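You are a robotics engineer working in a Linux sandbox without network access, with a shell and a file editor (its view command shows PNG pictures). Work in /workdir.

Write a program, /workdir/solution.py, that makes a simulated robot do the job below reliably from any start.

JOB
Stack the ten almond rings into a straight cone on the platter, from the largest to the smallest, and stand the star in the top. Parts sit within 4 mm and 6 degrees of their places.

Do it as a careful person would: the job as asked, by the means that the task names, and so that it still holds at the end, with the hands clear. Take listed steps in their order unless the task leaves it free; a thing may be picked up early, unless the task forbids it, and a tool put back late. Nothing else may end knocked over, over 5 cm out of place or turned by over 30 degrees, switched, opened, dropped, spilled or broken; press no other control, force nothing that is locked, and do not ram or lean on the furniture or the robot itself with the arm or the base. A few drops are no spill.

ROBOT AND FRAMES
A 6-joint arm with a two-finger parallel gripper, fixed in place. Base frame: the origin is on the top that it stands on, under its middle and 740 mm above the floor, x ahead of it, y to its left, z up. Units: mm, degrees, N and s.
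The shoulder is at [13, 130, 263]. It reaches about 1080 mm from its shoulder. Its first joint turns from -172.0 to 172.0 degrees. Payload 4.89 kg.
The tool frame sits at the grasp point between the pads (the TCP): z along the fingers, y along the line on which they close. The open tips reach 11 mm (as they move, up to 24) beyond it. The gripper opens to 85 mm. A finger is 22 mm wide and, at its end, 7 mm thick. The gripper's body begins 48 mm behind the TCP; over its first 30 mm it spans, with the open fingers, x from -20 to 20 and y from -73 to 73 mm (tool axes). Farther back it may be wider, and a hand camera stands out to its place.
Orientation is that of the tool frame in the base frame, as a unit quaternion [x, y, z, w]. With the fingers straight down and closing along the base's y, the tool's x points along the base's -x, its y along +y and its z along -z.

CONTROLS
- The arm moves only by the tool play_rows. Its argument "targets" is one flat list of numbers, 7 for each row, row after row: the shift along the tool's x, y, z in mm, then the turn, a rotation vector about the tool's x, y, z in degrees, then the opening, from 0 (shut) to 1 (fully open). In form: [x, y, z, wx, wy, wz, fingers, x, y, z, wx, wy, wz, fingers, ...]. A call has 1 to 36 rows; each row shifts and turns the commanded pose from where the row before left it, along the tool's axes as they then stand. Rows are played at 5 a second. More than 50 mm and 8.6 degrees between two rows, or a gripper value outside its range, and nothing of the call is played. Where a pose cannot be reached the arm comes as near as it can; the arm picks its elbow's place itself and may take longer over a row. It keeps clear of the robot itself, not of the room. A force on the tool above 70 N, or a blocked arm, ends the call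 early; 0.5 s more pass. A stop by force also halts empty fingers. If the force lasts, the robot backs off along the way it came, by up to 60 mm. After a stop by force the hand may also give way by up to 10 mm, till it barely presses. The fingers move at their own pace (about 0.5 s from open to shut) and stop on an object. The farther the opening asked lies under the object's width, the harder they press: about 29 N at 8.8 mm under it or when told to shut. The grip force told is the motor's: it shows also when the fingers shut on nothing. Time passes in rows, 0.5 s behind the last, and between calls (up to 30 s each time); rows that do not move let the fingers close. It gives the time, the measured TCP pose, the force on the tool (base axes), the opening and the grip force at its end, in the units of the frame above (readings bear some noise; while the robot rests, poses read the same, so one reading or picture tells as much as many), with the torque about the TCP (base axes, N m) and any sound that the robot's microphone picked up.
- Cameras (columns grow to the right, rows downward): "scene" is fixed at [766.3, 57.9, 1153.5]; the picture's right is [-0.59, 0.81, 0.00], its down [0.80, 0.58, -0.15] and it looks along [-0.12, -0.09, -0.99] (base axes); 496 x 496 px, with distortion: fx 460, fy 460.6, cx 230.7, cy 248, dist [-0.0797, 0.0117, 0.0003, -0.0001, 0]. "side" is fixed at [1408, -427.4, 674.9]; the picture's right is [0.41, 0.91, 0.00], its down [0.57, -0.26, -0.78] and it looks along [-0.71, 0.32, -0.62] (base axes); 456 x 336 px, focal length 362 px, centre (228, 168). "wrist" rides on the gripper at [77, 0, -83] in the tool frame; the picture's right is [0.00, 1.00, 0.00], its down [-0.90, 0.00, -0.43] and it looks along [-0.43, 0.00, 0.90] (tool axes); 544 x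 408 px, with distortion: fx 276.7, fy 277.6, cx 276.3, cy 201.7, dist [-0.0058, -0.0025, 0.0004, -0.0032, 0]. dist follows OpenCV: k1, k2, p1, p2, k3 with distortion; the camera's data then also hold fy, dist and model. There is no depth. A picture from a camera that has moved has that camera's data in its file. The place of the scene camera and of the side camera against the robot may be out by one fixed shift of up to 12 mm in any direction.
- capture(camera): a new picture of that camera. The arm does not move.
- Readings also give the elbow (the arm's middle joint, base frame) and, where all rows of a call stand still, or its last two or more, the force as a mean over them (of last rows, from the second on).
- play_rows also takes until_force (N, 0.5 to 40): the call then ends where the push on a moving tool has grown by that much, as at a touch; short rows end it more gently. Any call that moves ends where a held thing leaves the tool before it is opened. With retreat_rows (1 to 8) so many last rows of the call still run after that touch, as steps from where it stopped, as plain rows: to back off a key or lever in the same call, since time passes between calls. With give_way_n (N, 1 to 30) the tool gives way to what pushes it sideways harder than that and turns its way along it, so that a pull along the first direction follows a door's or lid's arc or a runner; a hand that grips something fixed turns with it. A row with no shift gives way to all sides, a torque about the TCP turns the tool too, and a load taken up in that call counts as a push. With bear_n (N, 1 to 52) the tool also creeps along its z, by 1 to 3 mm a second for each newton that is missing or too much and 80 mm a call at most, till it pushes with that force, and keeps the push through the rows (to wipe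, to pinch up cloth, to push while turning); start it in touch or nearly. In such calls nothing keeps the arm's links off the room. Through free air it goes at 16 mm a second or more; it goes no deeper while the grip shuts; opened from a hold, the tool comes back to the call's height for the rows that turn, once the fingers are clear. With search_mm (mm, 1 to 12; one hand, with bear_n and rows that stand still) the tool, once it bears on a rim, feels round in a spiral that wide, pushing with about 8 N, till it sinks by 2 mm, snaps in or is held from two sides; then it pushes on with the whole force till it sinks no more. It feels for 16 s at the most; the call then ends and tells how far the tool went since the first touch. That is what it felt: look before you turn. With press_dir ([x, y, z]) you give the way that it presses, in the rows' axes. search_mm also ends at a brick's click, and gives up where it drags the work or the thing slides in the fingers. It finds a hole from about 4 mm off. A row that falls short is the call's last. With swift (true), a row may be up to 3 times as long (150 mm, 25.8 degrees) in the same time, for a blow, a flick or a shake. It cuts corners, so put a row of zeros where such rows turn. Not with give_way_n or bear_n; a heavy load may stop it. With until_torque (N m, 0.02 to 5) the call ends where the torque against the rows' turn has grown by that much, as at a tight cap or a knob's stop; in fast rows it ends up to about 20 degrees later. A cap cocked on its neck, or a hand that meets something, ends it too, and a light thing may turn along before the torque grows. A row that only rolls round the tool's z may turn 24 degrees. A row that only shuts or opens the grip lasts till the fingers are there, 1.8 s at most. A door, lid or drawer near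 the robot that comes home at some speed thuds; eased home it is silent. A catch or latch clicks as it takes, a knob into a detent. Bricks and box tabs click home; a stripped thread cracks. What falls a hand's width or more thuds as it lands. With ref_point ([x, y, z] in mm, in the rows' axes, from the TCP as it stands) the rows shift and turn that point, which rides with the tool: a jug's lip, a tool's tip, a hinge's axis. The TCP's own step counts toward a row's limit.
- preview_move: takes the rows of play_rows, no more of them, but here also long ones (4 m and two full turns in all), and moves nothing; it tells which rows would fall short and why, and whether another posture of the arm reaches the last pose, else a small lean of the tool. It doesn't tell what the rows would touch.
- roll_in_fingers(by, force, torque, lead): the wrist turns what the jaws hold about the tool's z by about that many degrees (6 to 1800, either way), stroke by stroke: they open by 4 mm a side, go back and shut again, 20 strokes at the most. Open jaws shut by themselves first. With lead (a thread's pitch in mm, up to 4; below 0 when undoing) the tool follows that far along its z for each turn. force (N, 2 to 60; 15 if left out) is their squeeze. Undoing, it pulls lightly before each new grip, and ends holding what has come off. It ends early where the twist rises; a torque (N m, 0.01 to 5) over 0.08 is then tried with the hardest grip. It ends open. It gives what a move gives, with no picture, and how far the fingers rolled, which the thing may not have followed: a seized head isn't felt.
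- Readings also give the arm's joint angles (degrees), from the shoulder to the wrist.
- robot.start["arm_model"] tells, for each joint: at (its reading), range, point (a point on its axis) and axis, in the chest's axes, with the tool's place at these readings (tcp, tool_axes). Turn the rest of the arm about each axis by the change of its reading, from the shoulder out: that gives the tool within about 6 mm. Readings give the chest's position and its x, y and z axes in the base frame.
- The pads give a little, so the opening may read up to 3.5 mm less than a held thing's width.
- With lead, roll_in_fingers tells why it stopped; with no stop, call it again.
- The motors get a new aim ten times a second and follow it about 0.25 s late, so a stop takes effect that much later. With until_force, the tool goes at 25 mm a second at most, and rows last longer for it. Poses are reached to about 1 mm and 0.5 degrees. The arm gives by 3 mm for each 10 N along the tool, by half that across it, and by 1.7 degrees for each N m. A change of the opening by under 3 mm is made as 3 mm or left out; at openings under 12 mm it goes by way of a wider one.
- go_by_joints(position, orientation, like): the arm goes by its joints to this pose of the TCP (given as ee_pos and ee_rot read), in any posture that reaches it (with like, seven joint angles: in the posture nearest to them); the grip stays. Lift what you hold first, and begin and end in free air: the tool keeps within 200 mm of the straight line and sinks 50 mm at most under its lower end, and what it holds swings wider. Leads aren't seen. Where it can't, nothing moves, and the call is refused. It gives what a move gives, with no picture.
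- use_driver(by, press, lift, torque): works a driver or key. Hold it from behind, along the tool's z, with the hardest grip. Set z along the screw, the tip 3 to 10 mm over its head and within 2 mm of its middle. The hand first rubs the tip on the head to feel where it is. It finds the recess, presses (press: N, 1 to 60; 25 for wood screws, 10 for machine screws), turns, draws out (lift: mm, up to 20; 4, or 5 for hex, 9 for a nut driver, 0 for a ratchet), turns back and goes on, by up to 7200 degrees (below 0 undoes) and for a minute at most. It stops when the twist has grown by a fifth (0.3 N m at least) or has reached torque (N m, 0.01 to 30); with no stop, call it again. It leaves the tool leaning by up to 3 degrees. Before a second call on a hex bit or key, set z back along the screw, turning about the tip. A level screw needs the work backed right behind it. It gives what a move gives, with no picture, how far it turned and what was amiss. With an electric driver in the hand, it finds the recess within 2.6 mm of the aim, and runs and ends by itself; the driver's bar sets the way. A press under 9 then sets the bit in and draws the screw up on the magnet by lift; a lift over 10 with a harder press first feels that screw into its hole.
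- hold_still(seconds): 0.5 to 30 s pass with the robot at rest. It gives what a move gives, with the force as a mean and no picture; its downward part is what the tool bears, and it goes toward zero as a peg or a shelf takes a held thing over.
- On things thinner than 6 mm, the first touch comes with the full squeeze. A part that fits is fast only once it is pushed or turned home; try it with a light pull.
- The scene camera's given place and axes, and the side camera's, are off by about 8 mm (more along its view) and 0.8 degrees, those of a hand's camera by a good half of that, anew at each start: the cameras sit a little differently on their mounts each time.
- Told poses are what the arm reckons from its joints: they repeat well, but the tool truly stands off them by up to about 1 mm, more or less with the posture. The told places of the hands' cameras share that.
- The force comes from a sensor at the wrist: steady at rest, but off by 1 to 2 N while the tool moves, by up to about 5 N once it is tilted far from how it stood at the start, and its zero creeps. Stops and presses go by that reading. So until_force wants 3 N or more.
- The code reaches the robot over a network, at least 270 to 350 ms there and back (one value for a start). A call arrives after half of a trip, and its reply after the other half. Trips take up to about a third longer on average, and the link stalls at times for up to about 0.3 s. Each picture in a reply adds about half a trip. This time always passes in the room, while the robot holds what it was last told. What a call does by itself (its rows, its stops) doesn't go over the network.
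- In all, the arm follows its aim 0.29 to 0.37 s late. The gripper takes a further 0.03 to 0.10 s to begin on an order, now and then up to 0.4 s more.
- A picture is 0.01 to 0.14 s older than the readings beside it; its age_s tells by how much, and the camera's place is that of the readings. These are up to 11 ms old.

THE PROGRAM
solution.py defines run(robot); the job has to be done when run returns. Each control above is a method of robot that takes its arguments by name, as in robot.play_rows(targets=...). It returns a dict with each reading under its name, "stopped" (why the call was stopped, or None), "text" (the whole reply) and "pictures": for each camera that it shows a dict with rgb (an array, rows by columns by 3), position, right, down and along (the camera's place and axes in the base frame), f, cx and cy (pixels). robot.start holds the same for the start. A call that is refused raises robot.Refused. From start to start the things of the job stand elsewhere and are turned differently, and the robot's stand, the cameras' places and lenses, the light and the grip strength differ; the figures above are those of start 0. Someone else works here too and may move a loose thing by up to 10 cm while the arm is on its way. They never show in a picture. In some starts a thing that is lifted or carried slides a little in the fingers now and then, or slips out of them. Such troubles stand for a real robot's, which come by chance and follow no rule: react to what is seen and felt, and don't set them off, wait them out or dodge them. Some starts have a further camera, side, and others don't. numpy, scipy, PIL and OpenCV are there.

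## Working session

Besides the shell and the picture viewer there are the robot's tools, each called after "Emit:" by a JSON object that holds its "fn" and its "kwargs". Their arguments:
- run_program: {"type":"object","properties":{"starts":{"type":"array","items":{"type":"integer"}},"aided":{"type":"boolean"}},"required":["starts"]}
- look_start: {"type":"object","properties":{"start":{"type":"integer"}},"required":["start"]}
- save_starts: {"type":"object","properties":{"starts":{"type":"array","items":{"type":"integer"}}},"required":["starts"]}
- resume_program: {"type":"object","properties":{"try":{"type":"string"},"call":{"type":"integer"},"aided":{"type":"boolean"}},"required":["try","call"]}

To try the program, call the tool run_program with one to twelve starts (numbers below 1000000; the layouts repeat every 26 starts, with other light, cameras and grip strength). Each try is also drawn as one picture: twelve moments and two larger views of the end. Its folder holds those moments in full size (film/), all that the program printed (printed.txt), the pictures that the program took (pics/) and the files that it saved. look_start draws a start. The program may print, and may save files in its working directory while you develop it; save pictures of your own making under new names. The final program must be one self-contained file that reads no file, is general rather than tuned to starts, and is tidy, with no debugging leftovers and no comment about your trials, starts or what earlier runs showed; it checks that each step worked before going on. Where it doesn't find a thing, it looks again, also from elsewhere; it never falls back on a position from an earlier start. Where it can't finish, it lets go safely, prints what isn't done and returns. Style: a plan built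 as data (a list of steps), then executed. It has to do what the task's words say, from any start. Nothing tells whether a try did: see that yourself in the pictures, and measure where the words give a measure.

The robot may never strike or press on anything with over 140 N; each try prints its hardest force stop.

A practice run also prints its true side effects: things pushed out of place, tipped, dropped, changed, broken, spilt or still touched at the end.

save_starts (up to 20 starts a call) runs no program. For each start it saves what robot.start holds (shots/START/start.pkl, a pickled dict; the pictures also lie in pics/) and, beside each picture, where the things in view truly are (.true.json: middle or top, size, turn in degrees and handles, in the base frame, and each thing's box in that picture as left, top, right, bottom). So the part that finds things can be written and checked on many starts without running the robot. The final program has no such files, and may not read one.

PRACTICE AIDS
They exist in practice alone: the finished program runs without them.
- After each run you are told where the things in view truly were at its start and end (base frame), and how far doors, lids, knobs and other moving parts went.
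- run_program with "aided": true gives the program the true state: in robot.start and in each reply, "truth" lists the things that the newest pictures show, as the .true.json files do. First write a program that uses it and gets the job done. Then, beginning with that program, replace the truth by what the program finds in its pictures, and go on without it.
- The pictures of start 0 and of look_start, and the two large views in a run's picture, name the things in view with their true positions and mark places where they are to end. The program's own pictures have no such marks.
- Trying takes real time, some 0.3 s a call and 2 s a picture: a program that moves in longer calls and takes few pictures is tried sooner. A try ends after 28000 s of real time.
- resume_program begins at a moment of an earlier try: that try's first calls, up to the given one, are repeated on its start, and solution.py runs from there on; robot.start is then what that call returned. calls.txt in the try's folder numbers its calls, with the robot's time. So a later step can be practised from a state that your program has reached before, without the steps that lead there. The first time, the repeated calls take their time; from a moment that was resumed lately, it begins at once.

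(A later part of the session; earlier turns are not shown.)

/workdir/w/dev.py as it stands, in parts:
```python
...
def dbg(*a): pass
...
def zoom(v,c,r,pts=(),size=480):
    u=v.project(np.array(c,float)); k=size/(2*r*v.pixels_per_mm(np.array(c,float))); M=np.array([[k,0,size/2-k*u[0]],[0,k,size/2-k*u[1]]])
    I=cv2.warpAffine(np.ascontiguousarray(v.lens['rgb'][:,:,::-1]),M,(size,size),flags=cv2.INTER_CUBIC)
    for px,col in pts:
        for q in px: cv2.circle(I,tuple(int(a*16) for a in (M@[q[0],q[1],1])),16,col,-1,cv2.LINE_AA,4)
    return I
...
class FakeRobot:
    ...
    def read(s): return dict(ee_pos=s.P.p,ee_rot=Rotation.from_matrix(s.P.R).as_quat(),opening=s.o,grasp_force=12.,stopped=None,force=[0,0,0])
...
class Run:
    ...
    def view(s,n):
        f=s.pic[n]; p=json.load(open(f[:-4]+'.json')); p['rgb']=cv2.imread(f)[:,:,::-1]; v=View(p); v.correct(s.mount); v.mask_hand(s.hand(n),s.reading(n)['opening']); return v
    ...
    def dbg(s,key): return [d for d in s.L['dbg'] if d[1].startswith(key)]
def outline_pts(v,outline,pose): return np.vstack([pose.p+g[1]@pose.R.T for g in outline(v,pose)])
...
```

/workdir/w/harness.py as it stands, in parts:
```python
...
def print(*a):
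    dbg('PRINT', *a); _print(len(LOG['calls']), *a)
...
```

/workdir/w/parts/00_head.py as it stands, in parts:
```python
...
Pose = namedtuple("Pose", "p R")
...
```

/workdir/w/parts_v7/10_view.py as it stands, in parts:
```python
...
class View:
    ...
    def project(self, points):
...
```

View /workdir/runs/031_start322/film.png

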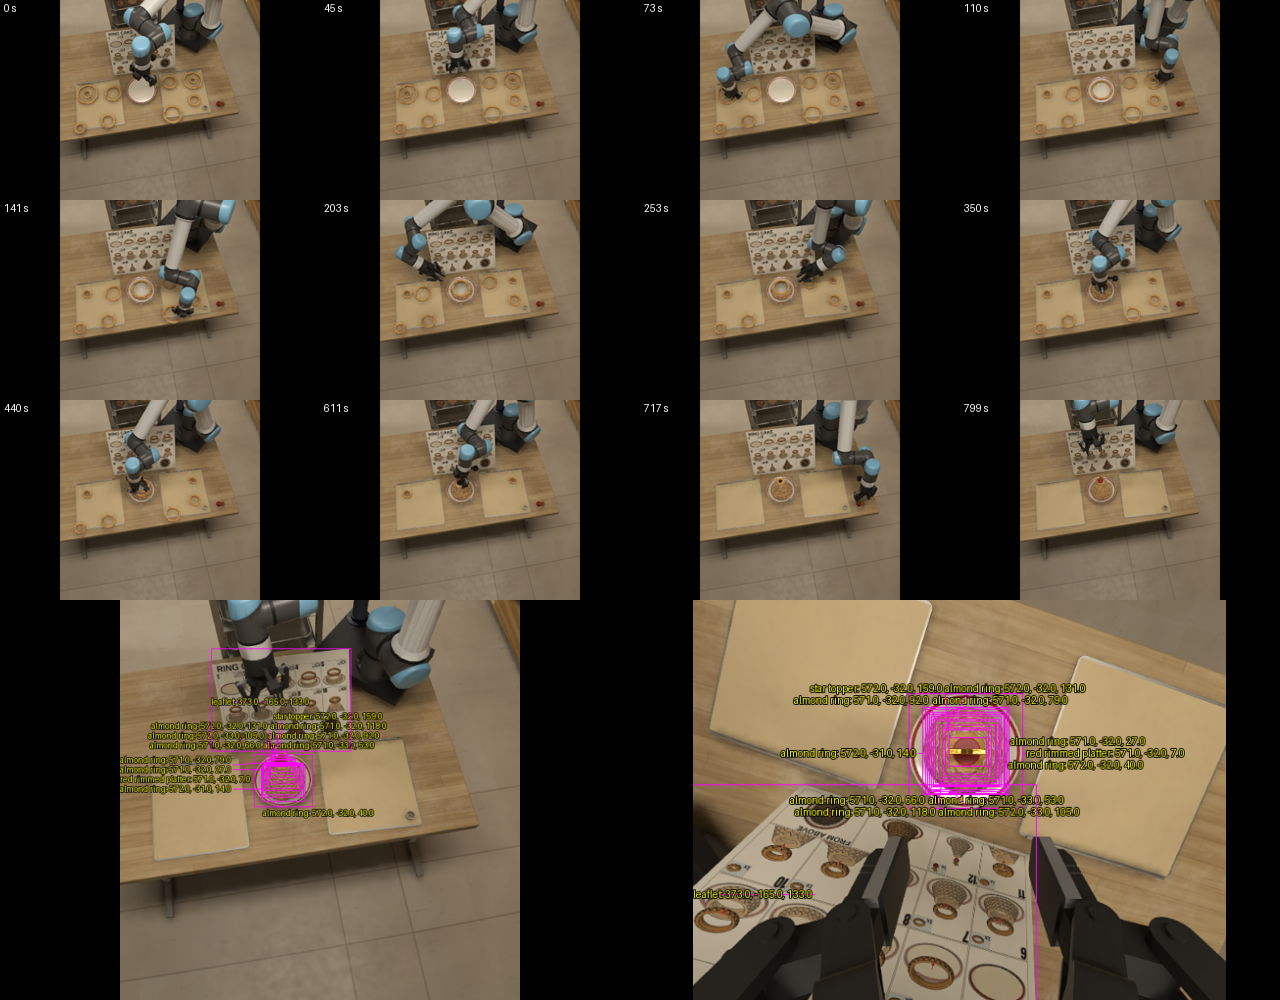

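Emit:
{"fn": "run_program", "kwargs": {"starts": [324,325,326,327,328,329,330,331,332,333,334,335]}}

```text
start 324: the program ran to its end; ended at 635 s after 323 calls; force stops 0; side effects: none; picture: runs/032_start324/film.png
truly, at the start (base frame, mm): red rimmed platter middle [599.0, -3.0, 7.0], turned 45.0 degrees; almond ring middle [336.0, -230.0, 10.0], turned 45.0 degrees; almond ring middle [845.0, 266.0, 10.0], turned 78.0 degrees; almond ring middle [834.0, 45.0, 10.0], turned 115.0 degrees; almond ring middle [440.0, -112.0, 10.0], turned 156.0 degrees; almond ring middle [723.0, 167.0, 10.0], turned -171.0 degrees; almond ring middle [548.0, -193.0, 10.0], turned -47.0 degrees; almond ring middle [925.0, 146.0, 10.0], turned -97.0 degrees; almond ring middle [412.0, -431.0, 10.0], turned 53.0 degrees; almond ring middle [336.0, -230.0, 10.0], turned -19.0 degrees; almond ring middle [845.0, 266.0, 10.0], turned 14.0 degrees; star topper middle [1105.0, 190.0, 19.0], turned 155.0 degrees; lined cookie sheet middle [438.0, -233.0, 7.0], turned 45.0 degrees
truly, at the end (base frame, mm): red rimmed platter middle [599.0, -3.0, 7.0], turned 45.0 degrees; almond ring middle [599.0, -3.0, 14.0], turned 60.0 degrees; almond ring middle [599.0, -3.0, 27.0], turned 63.0 degrees; almond ring middle [599.0, -3.0, 40.0], turned 115.0 degrees; almond ring middle [600.0, -5.0, 53.0], turned 140.0 degrees; almond ring middle [599.0, -3.0, 66.0], turned 174.0 degrees; almond ring middle [598.0, -3.0, 79.0], turned -152.0 degrees; almond ring middle [599.0, -4.0, 92.0], turned -112.0 degrees; almond ring middle [599.0, -3.0, 105.0], turned 97.0 degrees; almond ring middle [599.0, -4.0, 118.0], turned 22.0 degrees; almond ring middle [599.0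, -3.0, 131.0], turned 120.0 degrees; star topper middle [1063.0, 217.0, 13.0], turned -71.0 degrees; leaflet middle [500.0, 267.0, 133.0], turned 41.0 degrees; lined cookie sheet middle [839.0, 162.0, 7.0], turned 41.0 degrees
271 stand the star in the top: the fingers found nothing
278 stand the star in the top: there is no way to grip it
285 stand the star in the top: there is no way to grip it
292 stand the star in the top: there is no way to grip it
299 stand the star in the top: there is no way to grip it
306 stand the star in the top: there is no way to grip it
313 stand the star in the top: there is no way to grip it
320 stand the star in the top: there is no way to grip it
323 Not done: stand the star in the top; check that the cone is straight; take the hand clear

start 325: the program ran to its end; ended at 572 s after 304 calls; force stops 0; side effects: none; picture: runs/032_start325/film.png
truly, at the start (base frame, mm): red rimmed platter middle [549.0, -62.0, 7.0], turned 135.0 degrees; almond ring middle [760.0, -336.0, 10.0], turned 135.0 degrees; almond ring middle [263.0, 177.0, 10.0], turned 166.0 degrees; almond ring middle [483.0, 158.0, 10.0], turned -157.0 degrees; almond ring middle [642.0, -232.0, 10.0], turned -114.0 degrees; almond ring middle [355.0, 25.0, 10.0], turned 118.0 degrees; almond ring middle [824.0, -78.0, 10.0], turned -46.0 degrees; almond ring middle [386.0, 253.0, 10.0], turned -9.0 degrees; almond ring middle [915.0, -267.0, 10.0], turned 72.0 degrees; almond ring middle [760.0, -336.0, 10.0], turned 71.0 degrees; almond ring middle [263.0, 177.0, 10.0], turned 102.0 degrees; star topper middle [393.0, 336.0, 37.0], turned 129.0 degrees; lined cookie sheet middle [367.0, 168.0, 7.0], turned 129.0 degrees; leaflet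 middle [315.0, -202.0, 133.0], turned 137.0 degrees
truly, at the end (base frame, mm): red rimmed platter middle [549.0, -62.0, 7.0], turned 135.0 degrees; almond ring middle [550.0, -62.0, 14.0], turned 150.0 degrees; almond ring middle [549.0, -62.0, 27.0], turned 60.0 degrees; almond ring middle [549.0, -61.0, 40.0], turned 172.0 degrees; almond ring middle [548.0, -61.0, 53.0], turned -100.0 degrees; almond ring middle [550.0, -62.0, 66.0], turned 118.0 degrees; almond ring middle [549.0, -62.0, 79.0], turned -61.0 degrees; almond ring middle [549.0, -62.0, 92.0], turned -55.0 degrees; almond ring middle [549.0, -62.0, 105.0], turned 73.0 degrees; almond ring middle [550.0, -62.0, 118.0], turned 87.0 degrees; almond ring middle [549.0, -63.0, 131.0], turned 74.0 degrees; star topper middle [548.0, -62.0, 159.0], turned 30.0 degrees; leaflet middle [315.0, -202.0, 133.0], turned 137.0 degrees
304 The cone is stacked and the star stands in its top.

start 326: the program ran to its end; ended at 558 s after 296 calls; force stops 0; side effects: none; picture: runs/032_start326/film.png
truly, at the start (base frame, mm): red rimmed platter middle [506.0, -32.0, 7.0], turned 135.0 degrees; almond ring middle [725.0, -301.0, 10.0], turned 135.0 degrees; almond ring middle [235.0, 189.0, 10.0], turned 172.0 degrees; almond ring middle [456.0, 194.0, 10.0], turned -151.0 degrees; almond ring middle [607.0, -197.0, 10.0], turned -114.0 degrees; almond ring middle [343.0, 74.0, 10.0], turned -77.0 degrees; almond ring middle [715.0, -97.0, 10.0], turned 37.0 degrees; almond ring middle [349.0, 278.0, 10.0], turned -3.0 degrees; almond ring middle [874.0, -140.0, 10.0], turned -34.0 degrees; almond ring middle [851.0, -252.0, 10.0], turned 134.0 degrees; almond ring middle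 [235.0, 189.0, 10.0], turned 108.0 degrees; star topper middle [346.0, 426.0, 33.0], turned -130.0 degrees; leaflet middle [325.0, -208.0, 133.0], turned 140.0 degrees; lined cookie sheet middle [728.0, -198.0, 7.0], turned 135.0 degrees
truly, at the end (base frame, mm): red rimmed platter middle [506.0, -32.0, 7.0], turned 135.0 degrees; almond ring middle [505.0, -31.0, 14.0], turned 149.0 degrees; almond ring middle [506.0, -33.0, 27.0], turned 52.0 degrees; almond ring middle [506.0, -32.0, 40.0], turned 149.0 degrees; almond ring middle [507.0, -32.0, 53.0], turned -99.0 degrees; almond ring middle [505.0, -31.0, 66.0], turned -92.0 degrees; almond ring middle [506.0, -33.0, 79.0], turned 23.0 degrees; almond ring middle [507.0, -32.0, 92.0], turned -48.0 degrees; almond ring middle [506.0, -33.0, 105.0], turned -19.0 degrees; almond ring middle [507.0, -32.0, 118.0], turned 148.0 degrees; almond ring middle [507.0, -32.0, 131.0], turned 64.0 degrees; star topper middle [506.0, -31.0, 159.0], turned -165.0 degrees; leaflet middle [325.0, -208.0, 133.0], turned 140.0 degrees; lined cookie sheet middle [339.0, 191.0, 7.0], turned 135.0 degrees
296 The cone is stacked and the star stands in its top.

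start 327: the program ran to its end; ended at 628 s after 324 calls; force stops 0; side effects: none; picture: runs/032_start327/film.png
truly, at the start (base frame, mm): red rimmed platter middle [540.0, -121.0, 7.0], turned 137.0 degrees; almond ring middle [795.0, -371.0, 10.0], turned 135.0 degrees; almond ring middle [290.0, 127.0, 10.0], turned 172.0 degrees; almond ring middle [510.0, 131.0, 10.0], turned -151.0 degrees; almond ring middle [677.0, -267.0, 10.0], turned -114.0 degrees; almond ring middle [396.0, 12.0, 10.0], turned -77.0 degrees; almond ring middle [788.0, -161.0, 10.0], turned -163.0 degrees; almond ring middle [403.0, 215.0, 10.0], turned -3.0 degrees; almond ring middle [952.0, -222.0, 10.0], turned -173.0 degrees; almond ring middle [795.0, -371.0, 10.0], turned 71.0 degrees; almond ring middle [290.0, 127.0, 10.0], turned 108.0 degrees; star topper middle [438.0, 338.0, 33.0], turned 109.0 degrees; sweet bun middle [107.0, -612.0, 286.0]; leaflet middle [401.0, -296.0, 133.0], turned 137.0 degrees; chocolate cookie middle [131.0, -618.0, 119.0], turned 129.0 degrees; sweet bun middle [8.0, -533.0, 284.0]
truly, at the end (base frame, mm): red rimmed platter middle [540.0, -122.0, 7.0], turned 137.0 degrees; almond ring middle [539.0, -122.0, 14.0], turned 94.0 degrees; almond ring middle [540.0, -121.0, 27.0], turned 51.0 degrees; almond ring middle [539.0, -122.0, 40.0], turned 163.0 degrees; almond ring middle [540.0, -122.0, 53.0], turned -99.0 degrees; almond ring middle [540.0, -123.0, 66.0], turned -92.0 degrees; almond ring middle [540.0, -123.0, 79.0], turned -177.0 degrees; almond ring middle [540.0, -122.0, 92.0], turned -49.0 degrees; almond ring middle [539.0, -122.0, 105.0], turned -97.0 degrees; almond ring middle [539.0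, -122.0, 118.0], turned 83.0 degrees; almond ring middle [540.0, -122.0, 131.0], turned 151.0 degrees; star topper middle [541.0, -123.0, 159.0], turned 45.0 degrees; leaflet middle [401.0, -296.0, 133.0], turned 137.0 degrees; lined cookie sheet middle [394.0, 128.0, 7.0], turned 135.0 degrees
43 stack the 142 mm ring: stopped in row 7: the held thing left the tool; the commanded pose is now the measured one
324 The cone is stacked and the star stands in its top.

start 328: the program ran to its end; ended at 1096 s after 524 calls; force stops 0; side effects: none; picture: runs/032_start328/film.png
truly, at the start (base frame, mm): red rimmed platter middle [561.0, -123.0, 7.0], turned 136.0 degrees; almond ring middle [760.0, -407.0, 10.0], turned 135.0 degrees; almond ring middle [268.0, 98.0, 10.0], turned 168.0 degrees; almond ring middle [488.0, 87.0, 10.0], turned -155.0 degrees; almond ring middle [642.0, -303.0, 10.0], turned -114.0 degrees; almond ring middle [366.0, -25.0, 10.0], turned -81.0 degrees; almond ring middle [810.0, -144.0, 10.0], turned 101.0 degrees; almond ring middle [387.0, 178.0, 10.0], turned -7.0 degrees; almond ring middle [957.0, -281.0, 10.0], turned 17.0 degrees; almond ring middle [760.0, -407.0, 10.0], turned 71.0 degrees; almond ring middle [268.0, 98.0, 10.0], turned 104.0 degrees; star topper middle [334.0, 277.0, 33.0], turned 72.0 degrees; leaflet middle [361.0, -341.0, 133.0], turned 141.0 degrees; lined cookie sheet middle [764.0, -304.0, 7.0], turned 135.0 degrees
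truly, at the end (base frame, mm): red rimmed platter middle [561.0, -122.0, 7.0], turned 136.0 degrees; almond ring middle [557.0, -129.0, 14.0], turned 150.0 degrees; almond ring middle [550.0, -139.0, 27.0], turned 90.0 degrees; almond ring middle [536.0, -152.0, 40.0], turned 162.0 degrees; almond ring middle [528.0, -161.0, 53.0], turned -101.0 degrees; almond ring middle [527.0, -158.0, 66.0], turned -77.0 degrees; almond ring middle [531.0, -155.0, 79.0], turned 85.0 degrees; almond ring middle [588.0, -83.0, 34.0], turned -109.0 degrees; almond ring middle [544.0, -168.0, 92.0], turned 20.0 degrees; almond ring middle [642.0, -304.0, 10.0], turned 86.0 degrees; almond ring middle [489.0, 87.0, 10.0], turned 134.0 degrees; star topper middle [542.0, -172.0, 38.0], turned 31.0 degrees; leaflet middle [361.0, -341.0, 133.0], turned 141.0 degrees; lined cookie sheet middle [371.0, 92.0, 7.0], turned 131.0 degrees
354 check that the cone is straight: the 72 mm ring had left its place
394 stack the 72 mm ring: the ring is not on the cone
417 stack the 72 mm ring: the fingers found nothing
440 stack the 72 mm ring: the fingers found nothing
461 stack the 72 mm ring: the fingers found nothing
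482 stack the 72 mm ring: the fingers found nothing
493 stack the 72 mm ring: there is no way to grip it
510 stack the 72 mm ring: a finger came down on something
521 stack the 72 mm ring: there is no way to grip it
524 Not done: stack the 72 mm ring; stack the 62 mm ring; stack the 52 mm ring; check that the cone is straight; stand the star in the top; check that the cone is straight; take the hand clear

start 329: the simulator could not run this start; take another

start 330: the program ran to its end; ended at 622 s after 324 calls; force stops 0; side effects: none; picture: runs/032_start330/film.png
truly, at the start (base frame, mm): red rimmed platter middle [498.0, -27.0, 7.0], turned 138.0 degrees; almond ring middle [727.0, -298.0, 10.0], turned 133.0 degrees; almond ring middle [226.0, 193.0, 10.0], turned 173.0 degrees; almond ring middle [485.0, 227.0, 10.0], turned 122.0 degrees; almond ring middle [613.0, -190.0, 10.0], turned -116.0 degrees; almond ring middle [336.0, 81.0, 10.0], turned -76.0 degrees; almond ring middle [912.0, -237.0, 10.0], turned -154.0 degrees; almond ring middle [337.0, 284.0, 10.0], turned -2.0 degrees; almond ring middle [847.0, -127.0, 10.0], turned -17.0 degrees; almond ring middle [727.0, -298.0, 10.0], turned 69.0 degrees; almond ring middle [226.0, 193.0, 10.0], turned 109.0 degrees; star topper middle [333.0, 367.0, 37.0], turned 136.0 degrees; lined cookie sheet middle [330.0, 197.0, 7.0], turned 136.0 degrees
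truly, at the end (base frame, mm): red rimmed platter middle [498.0, -27.0, 7.0], turned 138.0 degrees; almond ring middle [500.0, -28.0, 14.0], turned 150.0 degrees; almond ring middle [499.0, -26.0, 27.0], turned 53.0 degrees; almond ring middle [498.0, -27.0, 40.0], turned 77.0 degrees; almond ring middle [500.0, -27.0, 53.0], turned -101.0 degrees; almond ring middle [500.0, -27.0, 66.0], turned -90.0 degrees; almond ring middle [500.0, -26.0, 79.0], turned -153.0 degrees; almond ring middle [500.0, -27.0, 92.0], turned -17.0 degrees; almond ring middle [500.0, -27.0, 105.0], turned -1.0 degrees; almond ring middle [500.0, -26.0, 118.0], turned 83.0 degrees; almond ring middle [499.0, -27.0, 131.0], turned 109.0 degrees; star topper middle [499.0, -26.0, 159.0], turned 75.0 degrees; leaflet middle [338.0, -226.0, 133.0], turned 133.0 degrees; lined cookie sheet middle [330.0, 197.0, 7.0], turned 136.0 degrees
201 stack the 72 mm ring: the fingers found nothing
324 The cone is stacked and the star stands in its top.

start 331: the program ran to its end; ended at 533 s after 284 calls; force stops 0; side effects: none; picture: runs/032_start331/film.png
truly, at the start (base frame, mm): red rimmed platter middle [597.0, -85.0, 7.0], turned 37.0 degrees; almond ring middle [795.0, -371.0, 10.0], turned 135.0 degrees; almond ring middle [298.0, 133.0, 10.0], turned 172.0 degrees; almond ring middle [518.0, 137.0, 10.0], turned -151.0 degrees; almond ring middle [699.0, -240.0, 10.0], turned 135.0 degrees; almond ring middle [404.0, 18.0, 10.0], turned -77.0 degrees; almond ring middle [835.0, -151.0, 10.0], turned 113.0 degrees; almond ring middle [411.0, 222.0, 10.0], turned -3.0 degrees; almond ring middle [943.0, -291.0, 10.0], turned -101.0 degrees; almond ring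 middle [795.0, -371.0, 10.0], turned 71.0 degrees; almond ring middle [298.0, 133.0, 10.0], turned 108.0 degrees; star topper middle [337.0, 277.0, 37.0], turned 109.0 degrees; lined cookie sheet middle [402.0, 135.0, 7.0], turned 135.0 degrees; leaflet middle [437.0, -304.0, 133.0], turned 136.0 degrees
truly, at the end (base frame, mm): red rimmed platter middle [597.0, -85.0, 7.0], turned 37.0 degrees; almond ring middle [599.0, -86.0, 14.0], turned 151.0 degrees; almond ring middle [597.0, -85.0, 27.0], turned -143.0 degrees; almond ring middle [598.0, -85.0, 40.0], turned -166.0 degrees; almond ring middle [598.0, -85.0, 53.0], turned 133.0 degrees; almond ring middle [596.0, -86.0, 66.0], turned -108.0 degrees; almond ring middle [597.0, -85.0, 79.0], turned 113.0 degrees; almond ring middle [597.0, -86.0, 92.0], turned -48.0 degrees; almond ring middle [598.0, -85.0, 105.0], turned -165.0 degrees; almond ring middle [597.0, -84.0, 118.0], turned 71.0 degrees; almond ring middle [597.0, -84.0, 131.0], turned 108.0 degrees; star topper middle [597.0, -84.0, 159.0], turned 59.0 degrees; leaflet middle [437.0, -304.0, 133.0], turned 136.0 degrees
284 The cone is stacked and the star stands in its top.

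start 332: the program ran to its end; ended at 574 s after 290 calls; force stops 0; side effects: none; picture: runs/032_start332/film.png
truly, at the start (base frame, mm): red rimmed platter middle [490.0, -42.0, 7.0], turned 138.0 degrees; almond ring middle [725.0, -301.0, 10.0], turned 135.0 degrees; almond ring middle [234.0, 197.0, 10.0], turned 173.0 degrees; almond ring middle [455.0, 208.0, 10.0], turned -150.0 degrees; almond ring middle [607.0, -197.0, 10.0], turned -114.0 degrees; almond ring middle [345.0, 85.0, 10.0], turned -76.0 degrees; almond ring middle [767.0, -81.0, 10.0], turned -42.0 degrees; almond ring middle [345.0, 289.0, 10.0], turned -2.0 degrees; almond ring middle [917.0, -239.0, 9.0], turned -106.0 degrees; almond ring middle [725.0, -301.0, 10.0], turned 71.0 degrees; almond ring middle [234.0, 197.0, 10.0], turned 109.0 degrees; star topper middle [278.0, 354.0, 37.0], turned 19.0 degrees; leaflet middle [319.0, -227.0, 133.0], turned 134.0 degrees; sweet bun middle [36.0, -542.0, 286.0]; chocolate cookie middle [60.0, -547.0, 119.0], turned 129.0 degrees
truly, at the end (base frame, mm): red rimmed platter middle [490.0, -42.0, 7.0], turned 138.0 degrees; almond ring middle [491.0, -42.0, 14.0], turned 151.0 degrees; almond ring middle [490.0, -42.0, 27.0], turned 54.0 degrees; almond ring middle [490.0, -42.0, 40.0], turned 165.0 degrees; almond ring middle [491.0, -42.0, 53.0], turned -99.0 degrees; almond ring middle [490.0, -40.0, 66.0], turned -90.0 degrees; almond ring middle [490.0, -43.0, 79.0], turned -56.0 degrees; almond ring middle [490.0, -42.0, 92.0], turned -46.0 degrees; almond ring middle [490.0, -43.0, 105.0], turned -106.0 degrees; almond ring middle [490.0, -43.0, 118.0], turned 87.0 degrees; almond ring middle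 [491.0, -41.0, 131.0], turned 64.0 degrees; star topper middle [491.0, -41.0, 159.0], turned 15.0 degrees; leaflet middle [319.0, -227.0, 133.0], turned 134.0 degrees; lined cookie sheet middle [338.0, 201.0, 7.0], turned 136.0 degrees
290 The cone is stacked and the star stands in its top.

start 333: the program ran to its end; ended at 578 s after 300 calls; force stops 0; side effects: none; picture: runs/032_start333/film.png
truly, at the start (base frame, mm): red rimmed platter middle [576.0, -32.0, 7.0], turned 135.0 degrees; almond ring middle [795.0, -297.0, 10.0], turned 135.0 degrees; almond ring middle [306.0, 189.0, 10.0], turned 172.0 degrees; almond ring middle [527.0, 194.0, 10.0], turned -151.0 degrees; almond ring middle [677.0, -193.0, 10.0], turned -114.0 degrees; almond ring middle [431.0, 50.0, 10.0], turned 41.0 degrees; almond ring middle [883.0, -55.0, 10.0], turned -49.0 degrees; almond ring middle [419.0, 278.0, 10.0], turned -3.0 degrees; almond ring middle [996.0, -176.0, 10.0], turned 27.0 degrees; almond ring middle [795.0, -297.0, 10.0], turned 71.0 degrees; almond ring middle [306.0, 189.0, 10.0], turned 108.0 degrees; star topper middle [328.0, 431.0, 13.0], turned 47.0 degrees; leaflet middle [431.0, -219.0, 133.0], turned 134.0 degrees; lined cookie sheet middle [798.0, -194.0, 7.0], turned 135.0 degrees; lined cookie sheet middle [410.0, 191.0, 7.0], turned 135.0 degrees
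truly, at the end (base frame, mm): red rimmed platter middle [576.0, -32.0, 7.0], turned 135.0 degrees; almond ring middle [576.0, -32.0, 14.0], turned 149.0 degrees; almond ring middle [578.0, -31.0, 27.0], turned -158.0 degrees; almond ring middle [578.0, -32.0, 40.0], turned 180.0 degrees; almond ring middle [577.0, -33.0, 53.0], turned -99.0 degrees; almond ring middle [576.0, -33.0, 66.0], turned -18.0 degrees; almond ring middle [576.0, -33.0, 79.0], turned -48.0 degrees; almond ring middle [576.0, -33.0, 92.0], turned -48.0 degrees; almond ring middle [578.0, -34.0, 105.0], turned 27.0 degrees; almond ring middle [578.0, -34.0, 118.0], turned 87.0 degrees; almond ring middle [577.0, -33.0, 131.0], turned 152.0 degrees; star topper middle [578.0, -32.0, 159.0], turned 150.0 degrees; leaflet middle [431.0, -219.0, 133.0], turned 134.0 degrees
300 The cone is stacked and the star stands in its top.

start 334: the program ran to its end; ended at 639 s after 332 calls; force stops 0; side effects: none; picture: runs/032_start334/film.png
truly, at the start (base frame, mm): red rimmed platter middle [468.0, -48.0, 7.0], turned 138.0 degrees; almond ring middle [688.0, -337.0, 10.0], turned 131.0 degrees; almond ring middle [201.0, 173.0, 10.0], turned 172.0 degrees; almond ring middle [421.0, 180.0, 10.0], turned -151.0 degrees; almond ring middle [579.0, -225.0, 10.0], turned -118.0 degrees; almond ring middle [309.0, 59.0, 10.0], turned -77.0 degrees; almond ring middle [709.0, -116.0, 10.0], turned -44.0 degrees; almond ring middle [313.0, 263.0, 10.0], turned -3.0 degrees; almond ring middle [894.0, -226.0, 10.0], turned 89.0 degrees; almond ring middle [688.0, -337.0, 10.0], turned 67.0 degrees; almond ring middle [201.0, 173.0, 10.0], turned 108.0 degrees; star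 topper middle [311.0, 345.0, 37.0], turned 135.0 degrees; lined cookie sheet middle [305.0, 175.0, 7.0], turned 135.0 degrees
truly, at the end (base frame, mm): red rimmed platter middle [468.0, -48.0, 7.0], turned 138.0 degrees; almond ring middle [468.0, -49.0, 14.0], turned 146.0 degrees; almond ring middle [467.0, -49.0, 27.0], turned 53.0 degrees; almond ring middle [469.0, -48.0, 40.0], turned 179.0 degrees; almond ring middle [468.0, -49.0, 53.0], turned -103.0 degrees; almond ring middle [468.0, -49.0, 66.0], turned -91.0 degrees; almond ring middle [468.0, -48.0, 79.0], turned -59.0 degrees; almond ring middle [468.0, -49.0, 92.0], turned -46.0 degrees; almond ring middle [468.0, -49.0, 105.0], turned 89.0 degrees; almond ring middle [468.0, -49.0, 118.0], turned 82.0 degrees; almond ring middle [469.0, -48.0, 131.0], turned 92.0 degrees; star topper middle [469.0, -48.0, 159.0], turned 66.0 degrees; leaflet middle [316.0, -267.0, 133.0], turned 134.0 degrees; lined cookie sheet middle [305.0, 175.0, 7.0], turned 135.0 degrees
truly, parts that move: brown carton left bottom flap turns from 90 (shut) to 0 (open) degrees: 0 at the start, 0 to 0 on the way, 0 at the end; brown carton left wall turns from 90 (shut) to 0 (open) degrees: 2 at the start, 2 to 2 on the way, 2 at the end; brown carton left top flap turns from 90 (shut) to 0 (open) degrees: 0 at the start, 0 to 0 on the way, 0 at the end
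84 stack the 122 mm ring: a finger came down on something
332 The cone is stacked and the star stands in its top.

start 335: the program ran to its end; ended at 569 s after 304 calls; force stops 0; side effects: none; picture: runs/032_start335/film.png
truly, at the start (base frame, mm): red rimmed platter middle [556.0, -35.0, 7.0], turned 138.0 degrees; almond ring middle [795.0, -301.0, 10.0], turned 135.0 degrees; almond ring middle [272.0, 183.0, 10.0], turned 171.0 degrees; almond ring middle [493.0, 183.0, 10.0], turned -152.0 degrees; almond ring middle [677.0, -197.0, 10.0], turned -114.0 degrees; almond ring middle [377.0, 66.0, 10.0], turned -78.0 degrees; almond ring middle [833.0, -49.0, 10.0], turned -162.0 degrees; almond ring middle [388.0, 269.0, 10.0], turned -4.0 degrees; almond ring middle [960.0, -245.0, 10.0], turned 176.0 degrees; almond ring middle [795.0, -301.0, 10.0], turned 71.0 degrees; almond ring middle [272.0, 183.0, 10.0], turned 107.0 degrees; star topper middle [388.0, 352.0, 37.0], turned 134.0 degrees; lined cookie sheet middle [376.0, 182.0, 7.0], turned 134.0 degrees
truly, at the end (base frame, mm): red rimmed platter middle [556.0, -35.0, 7.0], turned 138.0 degrees; almond ring middle [556.0, -36.0, 14.0], turned 149.0 degrees; almond ring middle [557.0, -34.0, 27.0], turned -159.0 degrees; almond ring middle [558.0, -35.0, 40.0], turned -167.0 degrees; almond ring middle [557.0, -35.0, 53.0], turned -115.0 degrees; almond ring middle [558.0, -36.0, 66.0], turned -153.0 degrees; almond ring middle [557.0, -36.0, 79.0], turned -150.0 degrees; almond ring middle [557.0, -35.0, 92.0], turned -50.0 degrees; almond ring middle [558.0, -35.0, 105.0], turned 177.0 degrees; almond ring middle [557.0, -35.0, 118.0], turned 87.0 degrees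; almond ring middle [557.0, -35.0, 131.0], turned 137.0 degrees; star topper middle [557.0, -35.0, 159.0], turned 74.0 degrees; leaflet middle [372.0, -210.0, 133.0], turned 134.0 degrees; lined cookie sheet middle [376.0, 182.0, 7.0], turned 134.0 degrees
304 The cone is stacked and the star stands in its top.
```

```bash
cd /workdir && awk '$1>=238 && $1<=420' runs/032_start328/dbg.txt | grep -v " low \| plat " | cut -c1-260 | sed 's/ t0.0//g; s/ v1.00//g'
```

```text
241 down 0.1 [0.00 1.4 1.8] [562.1 -123.3 131.6] t0.2
245 check <[562.7 -123.7 131.5] s1.00> 0.8
251 cone <[561.8 -122.9 0.32] s0.73> <[562.8 -123.4 15.9] s0.70> <[562.1 -122.9 27.9] s0.82> <[561.3 -123.7 40.8] s0.87> <[562.3 -123.7 53.7] s0.87> <[562.0 -122.9 66.6] s0.95> <[562.2 -121.1 79
257 star <[335.1 276.9 -0.05] t0.2 s0.93>
257 meas topper [335.1 276.9 -0.05] t0.2
260 hover <[335.1 276.8 -0.10] t0.2 s1.00> <[335.1 276.8 -0.10] t0.2 s0.92>
260 grasp [335.0 276.8 35.7] 0 34.0
263 grip 2.3 34.0 20.2
266 inhand [508.7 -25.9 173.7] t0.2 <[508.6 -26.3 173.8] t0.9 s0.80 v0.61>
270 down -0.5 [0.00 0.10 2.5] [563.0 -123.4 125.5] t0.2
278 star <[563.0 -123.7 126.0] t0.1 s0.97>
278 crown [562.6 -123.4 126.0] [563.0 -123.7 126.0] t0.1
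284 cone <[561.8 -123.0 0.22] s0.71> <[562.6 -123.8 15.7] s0.71> <[562.1 -123.2 27.8] s0.82> <[560.9 -124.1 40.7] s0.89> <[562.2 -124.0 53.6] s0.94> <[561.9 -123.4 66.5] s0.95> <[562.2 -121.8 79
290 cone <[561.8 -123.0 0.21] s0.72> <[562.3 -126.4 105.2] s1.00>
292 grasp [562.9 -123.6 161.8] 0 34.0
295 grip 2.3 34.0 20.1
296 aside [761.2 -407.9 4.0] t0.1 [760.7 -408.1 41.1] t179.8
305 check <[562.8 -123.3 131.5] s1.00> 1.3
307 grasp [562.8 -123.3 147.7] 0 52
310 grip 4.5 50.0 5.9
312 grip 7.3 48.8 14.8
313 aside [488.9 87.3 10.5] [488.8 87.1 27.1] t179.6
322 check <[562.7 -123.3 118.5] s1.00> 1.0
324 grasp [562.7 -123.3 132.5] 0 62
327 grip 4.5 59.7 5.6
329 grip 7.5 58.0 13.9
330 aside [642.9 -304.5 10.5] [642.7 -304.9 25.1] t179.7
339 check <[562.0 -125.7 105.5] s1.00> 2.5
341 grasp [562.0 -125.7 116.8] 0 72
344 grip 4.5 69.2 3.6
346 grip 8.1 67.2 12.7
347 aside [761.2 -407.9 10.5] [761.1 -408.4 22.8] t179.6
354 PRINT check that the cone is straight: the 72 mm ring had left its place
357 flatring <[760.6 -408.2 8.8] t1.8 s0.68>
365 askew <[760.8 -407.9 10.0] t0.8 s0.62 v0.93> <[760.9 -408.0 10.4] t1.6 s0.65>
365 meas 72 [760.9 -408.0 10.4] t1.6
371 cone <[561.8 -123.0 0.25] s0.69> <[562.8 -123.8 15.6] s0.69> <[562.1 -123.2 27.7] s0.91> <[561.3 -124.1 40.7] s0.91> <[562.7 -124.1 53.6] s0.93> <[562.4 -123.6 66.4] s0.97> <[562.8 -122.0 79
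373 check <[562.2 -123.7 92.5] s1.00> 0.8
375 flatring <[760.9 -407.6 9.7] t1.7 s0.68>
375 meas 72 [760.9 -407.6 9.7] t1.7
378 hover <[760.6 -407.6 9.7] t0.7 s0.62> <[760.6 -407.6 9.7] t0.7 s0.65>
378 grasp [760.6 -407.4 20.9] 1 72
381 grip 4.5 68.9 4.1
383 grip 8.1 67.2 11.5
386 inhand [636.0 -230.6 152.9] t0.1 <[636.0 -230.8 152.1] t0.6 s0.62 v0.87>
390 down -0.1 [0.50 -0.40 1.8] [561.4 -122.7 105.4] t0.2
394 check <[563.8 -128.3 105.5] s0.38> 5.8
394 PRINT stack the 72 mm ring: the ring is not on the cone
397 check <[564.0 -128.4 105.5] s0.38> 5.7
399 flatring <[564.2 -128.6 106.5] t1.0 s0.26>
407 askew <[541.1 -83.1 93.8] t7.8 s0.88 v0.36> <[540.9 -82.9 95.9] t9.6 s0.44>
407 meas 72 [541.1 -83.1 93.8] t7.8
409 grasp [540.3 -81.7 105.0] 8 72
412 grip 4.5 70.7 19.8
414 grip 2.5 69.5 0.1
416 grip 5.2 66.8 0.1
417 PRINT stack the 72 mm ring: the fingers found nothing
420 check <[562.7 -128.3 105.5] s0.24> 5.5
```

```bash
cd /workdir && awk '$1>=250 && $1<=280' runs/032_start324/dbg.txt | cut -c1-200 | sed 's/ t0.0//g; s/ v1.00//g'; echo; awk '$1>=250 && $1<=290' runs/030_start90/dbg.txt | grep -A12 -m1 " star " | cut -c1-200
```

```text
254 cone <[598.7 -2.8 0.40] s0.70> <[599.1 -2.4 16.0] s0.67> <[598.9 -1.9 27.8] s0.84> <[598.3 -2.5 40.8] s0.91> <[599.8 -3.8 53.8] s0.88> <[598.
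260 star <[1077.4 172.0 15.6] t84.3 s0.92>
260 meas topper [1077.4 172.0 15.6] t84.3
263 hover <[1077.6 171.9 15.5] t84.3 s0.87> <[1077.6 171.9 15.5] t84.3 s0.91>
263 grasp [1063.7 162.8 28.6] 51 19.0
265 low [0.88 -1.6 1.1] [0.00 -2.3 0.30] None
266 grip 2.3 16.4 0.0
268 grip 4.3 14.5 0.0
270 grip 5.8 13.7 0.1
271 PRINT stand the star in the top: the fingers found nothing
278 star <[1090.3 232.1 17.4] t89.1 s0.47>
278 meas topper [1090.3 232.1 17.4] t89.1
278 PRINT stand the star in the top: there is no way to grip it

271 star <[1077.5 172.5 13.9] t84.4 s0.91 v1.00>
271 meas topper [1077.5 172.5 13.9] t84.4
274 hover <[1077.7 172.5 13.8] t84.3 s0.90 v1.00> <[1077.7 172.5 13.8] t84.3 s0.88 v1.00>
274 grasp [1065.1 164.0 28.6] 45 19.0
276 low [-0.04 -0.26 0.51] [0.20 0.60 -3.2] None
277 grip 2.3 18.9 16.5
278 aside [336.2 -228.4 20.7] t84.3 [323.5 -237.0 35.9] t134.8
282 low [0.34 -0.43 6.6] [-0.10 0.50 -3.2] row's line, as far along as the tool got
284 low [0.54 0.27 5.6] [0.30 0.60 -3.2] row's line, as far along as the tool got
```

```bash
cd /workdir/w && awk '$1>=190 && $1<=215' ../runs/032_start328/dbg.txt | cut -c1-160; grep " cone " ../runs/032_start328/dbg.txt | sed 's/ t0.0//g; s/ v1.00//g' | cut -c1-420; python3 - <<'E'
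exec(open('/workdir/w/dev.py').read())
r=Run('328')
for n in list(range(340,354))+list(range(379,393)):
    c=r.calls[n-1]; t=c[1].get('targets',[0]*7)
    print(n,c[0],len(t)//7,'%.1f'%(t[-1]*85),c[2].get('t'),c[2].get('ee_pos'),c[2].get('opening'),c[2].get('grasp_force'),c[2].get('force'),(c[2].get('stopped') or '')[:30])
n0=[d[0] for d in r.dbg('meas') if d[1].startswith('meas 72')][0]; n1=[d[0] for d in r.dbg('check') if d[0]>n0][0]
tiles=[zoom(r.view(n),p,60,size=330) for n,p in ((n0,[957,-281,10]),(n1,[562,-124,105]),(339,[562,-124,105]),(357,[761,-408,10]),(375,[761,-408,10]),(378,[761,-408,10]),(394,[562,-124,105]),(420,[562,-124,105]))]
cv2.imwrite('/workdir/w/o.png',np.vstack([np.hstack(tiles[:4]),np.hstack(tiles[4:])]))
E
```

```text
190 grip 4.5 68.9 1.3
192 grip 8.1 66.5 9.6
195 inhand [683.1 -172.2 155.3] t0.1 <[683.5 -173.2 154.8] t0.1 s0.90 v0.86>
197 plat <[562.0 -123.2 -0.48] t0.0 s0.72 v1.00>
199 low [0.02 -0.37 2.3] [0.40 -0.40 1.1] row's line, as far along as the tool got
199 down -0.2 [0.40 -0.40 1.1] [562.0 -123.5 105.3] t0.1
203 plat <[561.6 -123.4 -0.48] t0.0 s1.00 v1.00>
203 check <[561.8 -125.0 105.5] t0.0 s1.00 v1.00> 1.6
205 flatring <[760.5 -407.2 10.8] t0.5 s0.89 v1.00>
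205 meas 62 [760.5 -407.2 10.8] t0.5
208 hover <[760.7 -407.3 9.3] t0.5 s0.87 v1.00> <[760.7 -407.3 9.3] t0.5 s0.89 v1.00>
208 grasp [760.6 -407.1 23.4] 0 62
210 low [0.45 -0.05 -0.36] [-0.20 0.20 0.80] None
211 grip 4.5 59.2 3.4
213 grip 8.1 57.1 11.3
119 cone <[561.8 -123.0 0.21] s0.67> <[562.6 -123.7 15.3] s0.72> <[562.0 -123.1 27.6] s0.95> <[560.9 -124.0 40.6] s0.94> <[562.1 -124.0 53.4] s0.99>
182 cone <[561.8 -122.9 0.36] s0.68> <[562.7 -123.6 15.6] s0.70> <[562.1 -122.9 27.9] s0.89> <[561.1 -123.9 40.8] s0.94> <[562.3 -123.8 53.7] s0.90> <[562.0 -123.0 66.5] s0.96> <[562.0 -121.3 79.4] s0.99> <[562.1 -124.2 92.3] s0.97>
251 cone <[561.8 -122.9 0.32] s0.73> <[562.8 -123.4 15.9] s0.70> <[562.1 -122.9 27.9] s0.82> <[561.3 -123.7 40.8] s0.87> <[562.3 -123.7 53.7] s0.87> <[562.0 -122.9 66.6] s0.95> <[562.2 -121.1 79.5] s0.94> <[562.0 -124.0 92.3] s0.96> <[562.7 -125.9 105.3] s0.97> <[563.1 -123.7 118.2] s1.00> <[563.0 -124.2 131.1] s1.00>
284 cone <[561.8 -123.0 0.22] s0.71> <[562.6 -123.8 15.7] s0.71> <[562.1 -123.2 27.8] s0.82> <[560.9 -124.1 40.7] s0.89> <[562.2 -124.0 53.6] s0.94> <[561.9 -123.4 66.5] s0.95> <[562.2 -121.8 79.3] s0.97> <[562.0 -124.6 92.1] s0.90> <[562.7 -126.4 105.2] s1.00> <[563.1 -124.6 118.1] s1.00> <[563.1 -125.3 131.1] s1.00>
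290 cone <[561.8 -123.0 0.21] s0.72> <[562.3 -126.4 105.2] s1.00>
354 PRINT check that the cone is straight: the 72 mm ring had left its place
371 cone <[561.8 -123.0 0.25] s0.69> <[562.8 -123.8 15.6] s0.69> <[562.1 -123.2 27.7] s0.91> <[561.3 -124.1 40.7] s0.91> <[562.7 -124.1 53.6] s0.93> <[562.4 -123.6 66.4] s0.97> <[562.8 -122.0 79.3] s1.00> <[563.1 -125.0 92.2] s0.93>
524 PRINT Not done: stack the 72 mm ring; stack the 62 mm ring; stack the 52 mm ring; check that the cone is straight; stand the star in the top; check that the cone is straight; take the hand clear
340 play_rows 1 84.0 691.1 [536.0, -168.0, 220.8] 84.0 0.1 [0.1, -1.1, 0.1] 
341 play_rows 5 84.0 693.2 [561.7, -125.9, 165.2] 84.0 0.0 [-0.3, -0.6, 1.0] 
342 play_rows 1 84.0 694.5 [561.8, -126.0, 152.9] 84.0 0.0 [0.3, -0.1, 1.0] 
343 play_rows 19 84.0 699.4 [561.4, -126.0, 117.2] 84.0 0.0 [0.0, -0.1, 0.9] 
344 play_rows 1 67.5 701.6 [561.4, -125.9, 117.0] 69.2 3.6 [0.0, -0.4, 0.9] stopped in row 1: the held thi
345 play_rows 1 84.0 703.1 [561.4, -125.9, 116.9] 84.8 0.1 [0.1, -0.2, 0.5] 
346 play_rows 1 63.9 704.5 [561.8, -126.1, 117.8] 67.2 12.7 [0.4, -0.1, 0.8] 
347 play_rows 5 63.9 706.6 [561.2, -125.8, 171.6] 67.2 11.7 [0.4, -0.4, -0.4] 
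348 play_rows 15 63.9 710.9 [760.7, -408.9, 81.9] 66.8 10.8 [0.4, -0.2, 0.6] 
349 play_rows 2 63.9 712.4 [761.1, -407.7, 48.4] 66.8 13.2 [-0.2, 0.3, -0.8] 
350 play_rows 17 63.9 716.4 [761.7, -408.0, 21.9] 66.5 8.7 [0.4, 0.2, 1.8] stopped in row 16: the force o
351 play_rows 1 63.9 717.7 [761.5, -407.9, 25.6] 66.5 8.5 [0.4, 0.2, -0.5] 
352 play_rows 6 63.9 719.6 [761.7, -408.0, 21.6] 66.5 8.4 [0.0, -0.1, 1.1] stopped in row 5: the force on
353 play_rows 1 84.0 721.2 [761.8, -408.0, 21.8] 84.3 0.0 [0.2, 0.2, 1.3] 
379 play_rows 1 84.0 773.1 [760.8, -407.6, 56.9] 84.3 0.1 [0.3, -0.6, 0.7] 
380 play_rows 18 84.0 777.7 [759.9, -408.6, 21.9] 84.3 0.0 [0.2, -0.4, 3.2] 
381 play_rows 1 67.5 779.2 [760.1, -408.7, 22.2] 68.9 4.1 [0.2, -0.2, 4.5] 
382 play_rows 1 84.0 780.6 [759.7, -408.4, 21.8] 84.3 0.0 [0.8, -0.9, 3.7] 
383 play_rows 1 63.9 782.9 [759.7, -408.2, 22.9] 67.2 11.5 [-0.8, 0.3, 5.8] 
384 play_rows 5 63.9 785.0 [760.4, -407.3, 75.6] 67.2 10.4 [0.3, -0.1, -0.3] 
385 play_rows 11 63.9 788.3 [636.2, -231.8, 166.1] 67.2 10.5 [0.1, -0.5, 0.2] 
386 capture 1 0.0 None None None None None 
387 play_rows 7 63.9 791.6 [561.5, -125.0, 146.9] 67.2 10.9 [0.8, -0.8, 0.8] 
388 capture 1 0.0 None None None None None 
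389 play_rows 3 63.9 794.1 [561.9, -123.8, 126.9] 66.8 8.7 [0.7, -0.7, 3.2] 
390 play_rows 6 63.9 796.3 [561.6, -123.9, 118.6] 66.5 8.9 [0.5, -0.4, 1.8] stopped in row 6: the force on
391 play_rows 1 84.0 797.8 [561.6, -123.9, 118.7] 84.8 0.1 [0.1, 0.1, 1.1] 
392 play_rows 5 84.0 799.8 [561.8, -124.0, 194.3] 84.8 0.1 [0.3, -0.2, 0.1] 
```

View /workdir/w/o.png

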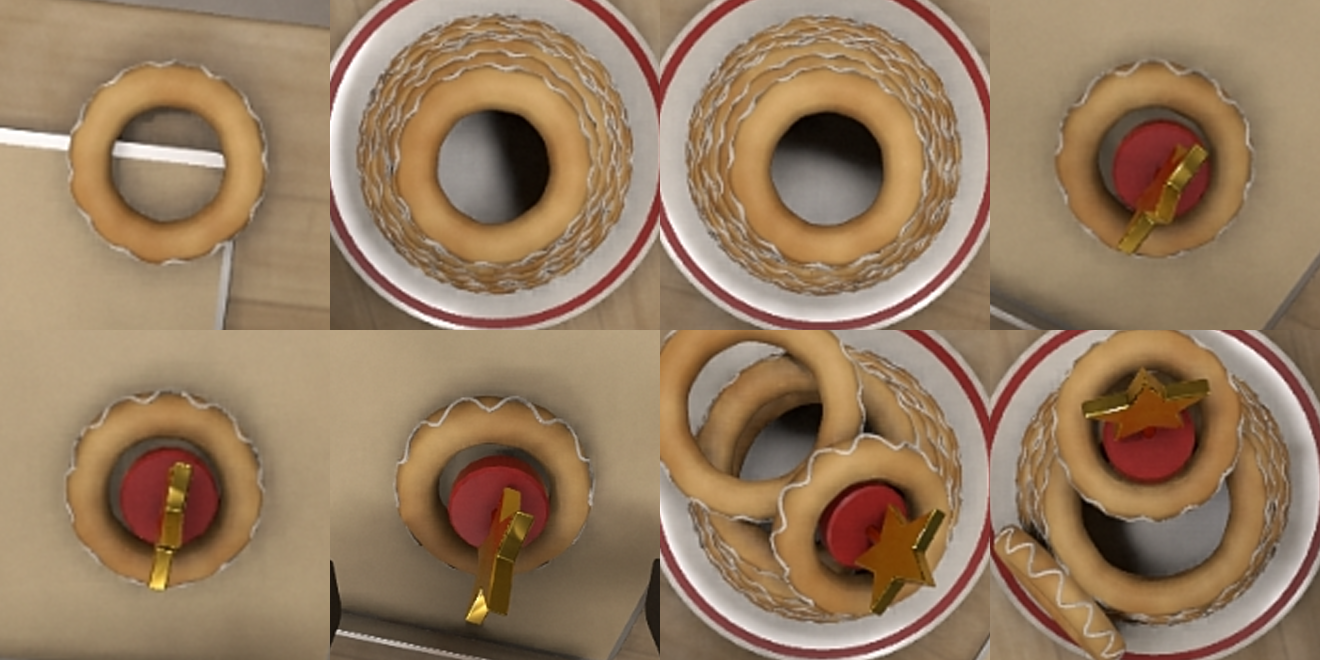

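```bash
cd /workdir/w && grep " star \| grasp " ../runs/032_start324/dbg.txt | tail -10; for d in ../runs/0{22,23,26,28,29,30}_start{90,142,220}; do [ -f $d/dbg.txt ] && { echo $d; grep -A6 -m1 " star " $d/dbg.txt | grep -v "meas\|star" | cut -c1-120; }; done; python3 - <<'E'
exec(open('/workdir/w/dev.py').read())
r=Run('324')
for n in list(range(262,273)):
    c=r.calls[n-1]; t=c[1].get('targets',[0]*7)
    print(n,c[0],len(t)//7,'%.1f'%(t[-1]*85),c[2].get('t'),c[2].get('ee_pos'),c[2].get('opening'),c[2].get('grasp_force'),c[2].get('force'),(c[2].get('stopped') or '')[:30], c[2].get('joint angles'))
ns=[n for n in sorted(r.pic) if 255<n<280]; print(ns)
F=Pose(*r.dbg('star')[1][2][1])
tiles=[zoom(r.view(n),[1090,180,15] if n<270 else [1075,222,15],55,[(r.view(n).project(outline_pts(r.view(n),topper_outline,F)),(0,255,0))] if n>270 else (),size=330) for n in ns]
tiles+=[tiles[0]*0]*(8-len(tiles))
cv2.imwrite('/workdir/w/o.png',np.vstack([np.hstack(tiles[:4]),np.hstack(tiles[4:8])]))
E
```

```text
292 PRINT stand the star in the top: there is no way to grip it
299 star <[1091.3 228.9 22.0] t107.7 s0.73 v1.00>
299 PRINT stand the star in the top: there is no way to grip it
306 star <[1091.3 229.0 22.0] t107.7 s0.73 v1.00>
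306 PRINT stand the star in the top: there is no way to grip it
313 star <[1091.5 229.1 21.6] t107.7 s0.76 v1.00>
313 PRINT stand the star in the top: there is no way to grip it
320 star <[1091.4 229.1 21.8] t107.7 s0.74 v1.00>
320 PRINT stand the star in the top: there is no way to grip it
323 PRINT Not done: stand the star in the top; check that the cone is straight; take the hand clear
../runs/022_start90
../runs/022_start220
../runs/026_start90
../runs/028_start90
../runs/029_start90
../runs/030_start90
274 hover <[1077.7 172.5 13.8] t84.3 s0.90 v1.00> <[1077.7 172.5 13.8] t84.3 s0.88 v1.00>
274 grasp [1065.1 164.0 28.6] 45 19.0
276 low [-0.04 -0.26 0.51] [0.20 0.60 -3.2] None
277 grip 2.3 18.9 16.5
278 aside [336.2 -228.4 20.7] t84.3 [323.5 -237.0 35.9] t134.8
262 play_rows 27 39.0 511.6 [1063.1, 162.5, 100.8] 39.7 0.1 [0.0, -2.3, 0.3]  [-5.3, 77.2, 0.0, 38.8, 159.2, 60.2, 152.3]
263 capture 1 0.0 None None None None None  None
264 play_rows 1 39.0 513.6 [1063.9, 163.2, 89.1] 39.7 0.2 [0.1, -2.3, 0.4]  [-5.1, 78.4, 0.0, 38.4, 161.2, 61.1, 151.9]
265 play_rows 31 39.0 520.9 [1064.6, 161.2, 29.7] 39.7 0.1 [0.0, -2.3, 0.3]  [-5.1, 84.7, 0.0, 34.1, 162.7, 61.4, 151.4]
266 play_rows 1 16.7 522.5 [1064.6, 161.2, 29.3] 16.4 0.0 [0.1, -2.4, 0.4] stopped in row 1: the held thi [-5.1, 84.8, 0.0, 34.1, 162.9, 61.4, 151.5]
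267 play_rows 1 39.0 523.9 [1064.6, 161.1, 29.2] 39.7 0.0 [0.0, -2.3, 0.5]  [-5.1, 84.8, 0.0, 34.1, 162.9, 61.4, 151.5]
268 play_rows 1 14.7 525.3 [1064.6, 161.1, 29.2] 14.5 0.0 [0.1, -2.2, 0.4]  [-5.1, 84.8, 0.0, 34.1, 162.9, 61.4, 151.5]
269 play_rows 1 39.0 526.8 [1064.6, 161.1, 29.2] 39.7 0.0 [0.1, -2.2, 0.2]  [-5.1, 84.8, 0.0, 34.1, 162.9, 61.4, 151.5]
270 play_rows 1 13.2 528.2 [1064.6, 161.1, 29.2] 13.7 0.1 [0.0, -2.4, 0.4]  [-5.1, 84.8, 0.0, 34.1, 162.9, 61.4, 151.5]
271 play_rows 1 39.0 529.7 [1064.6, 161.1, 29.2] 39.7 0.1 [0.1, -2.3, 0.3]  [-5.1, 84.8, 0.0, 34.1, 162.9, 61.4, 151.5]
272 play_rows 6 39.0 531.9 [1064.3, 161.2, 109.8] 39.7 0.2 [-0.3, -2.0, 0.0]  [-5.1, 76.4, 0.0, 39.2, 159.7, 61.4, 151.5]
[256, 258, 260, 263, 274, 276, 278]
```

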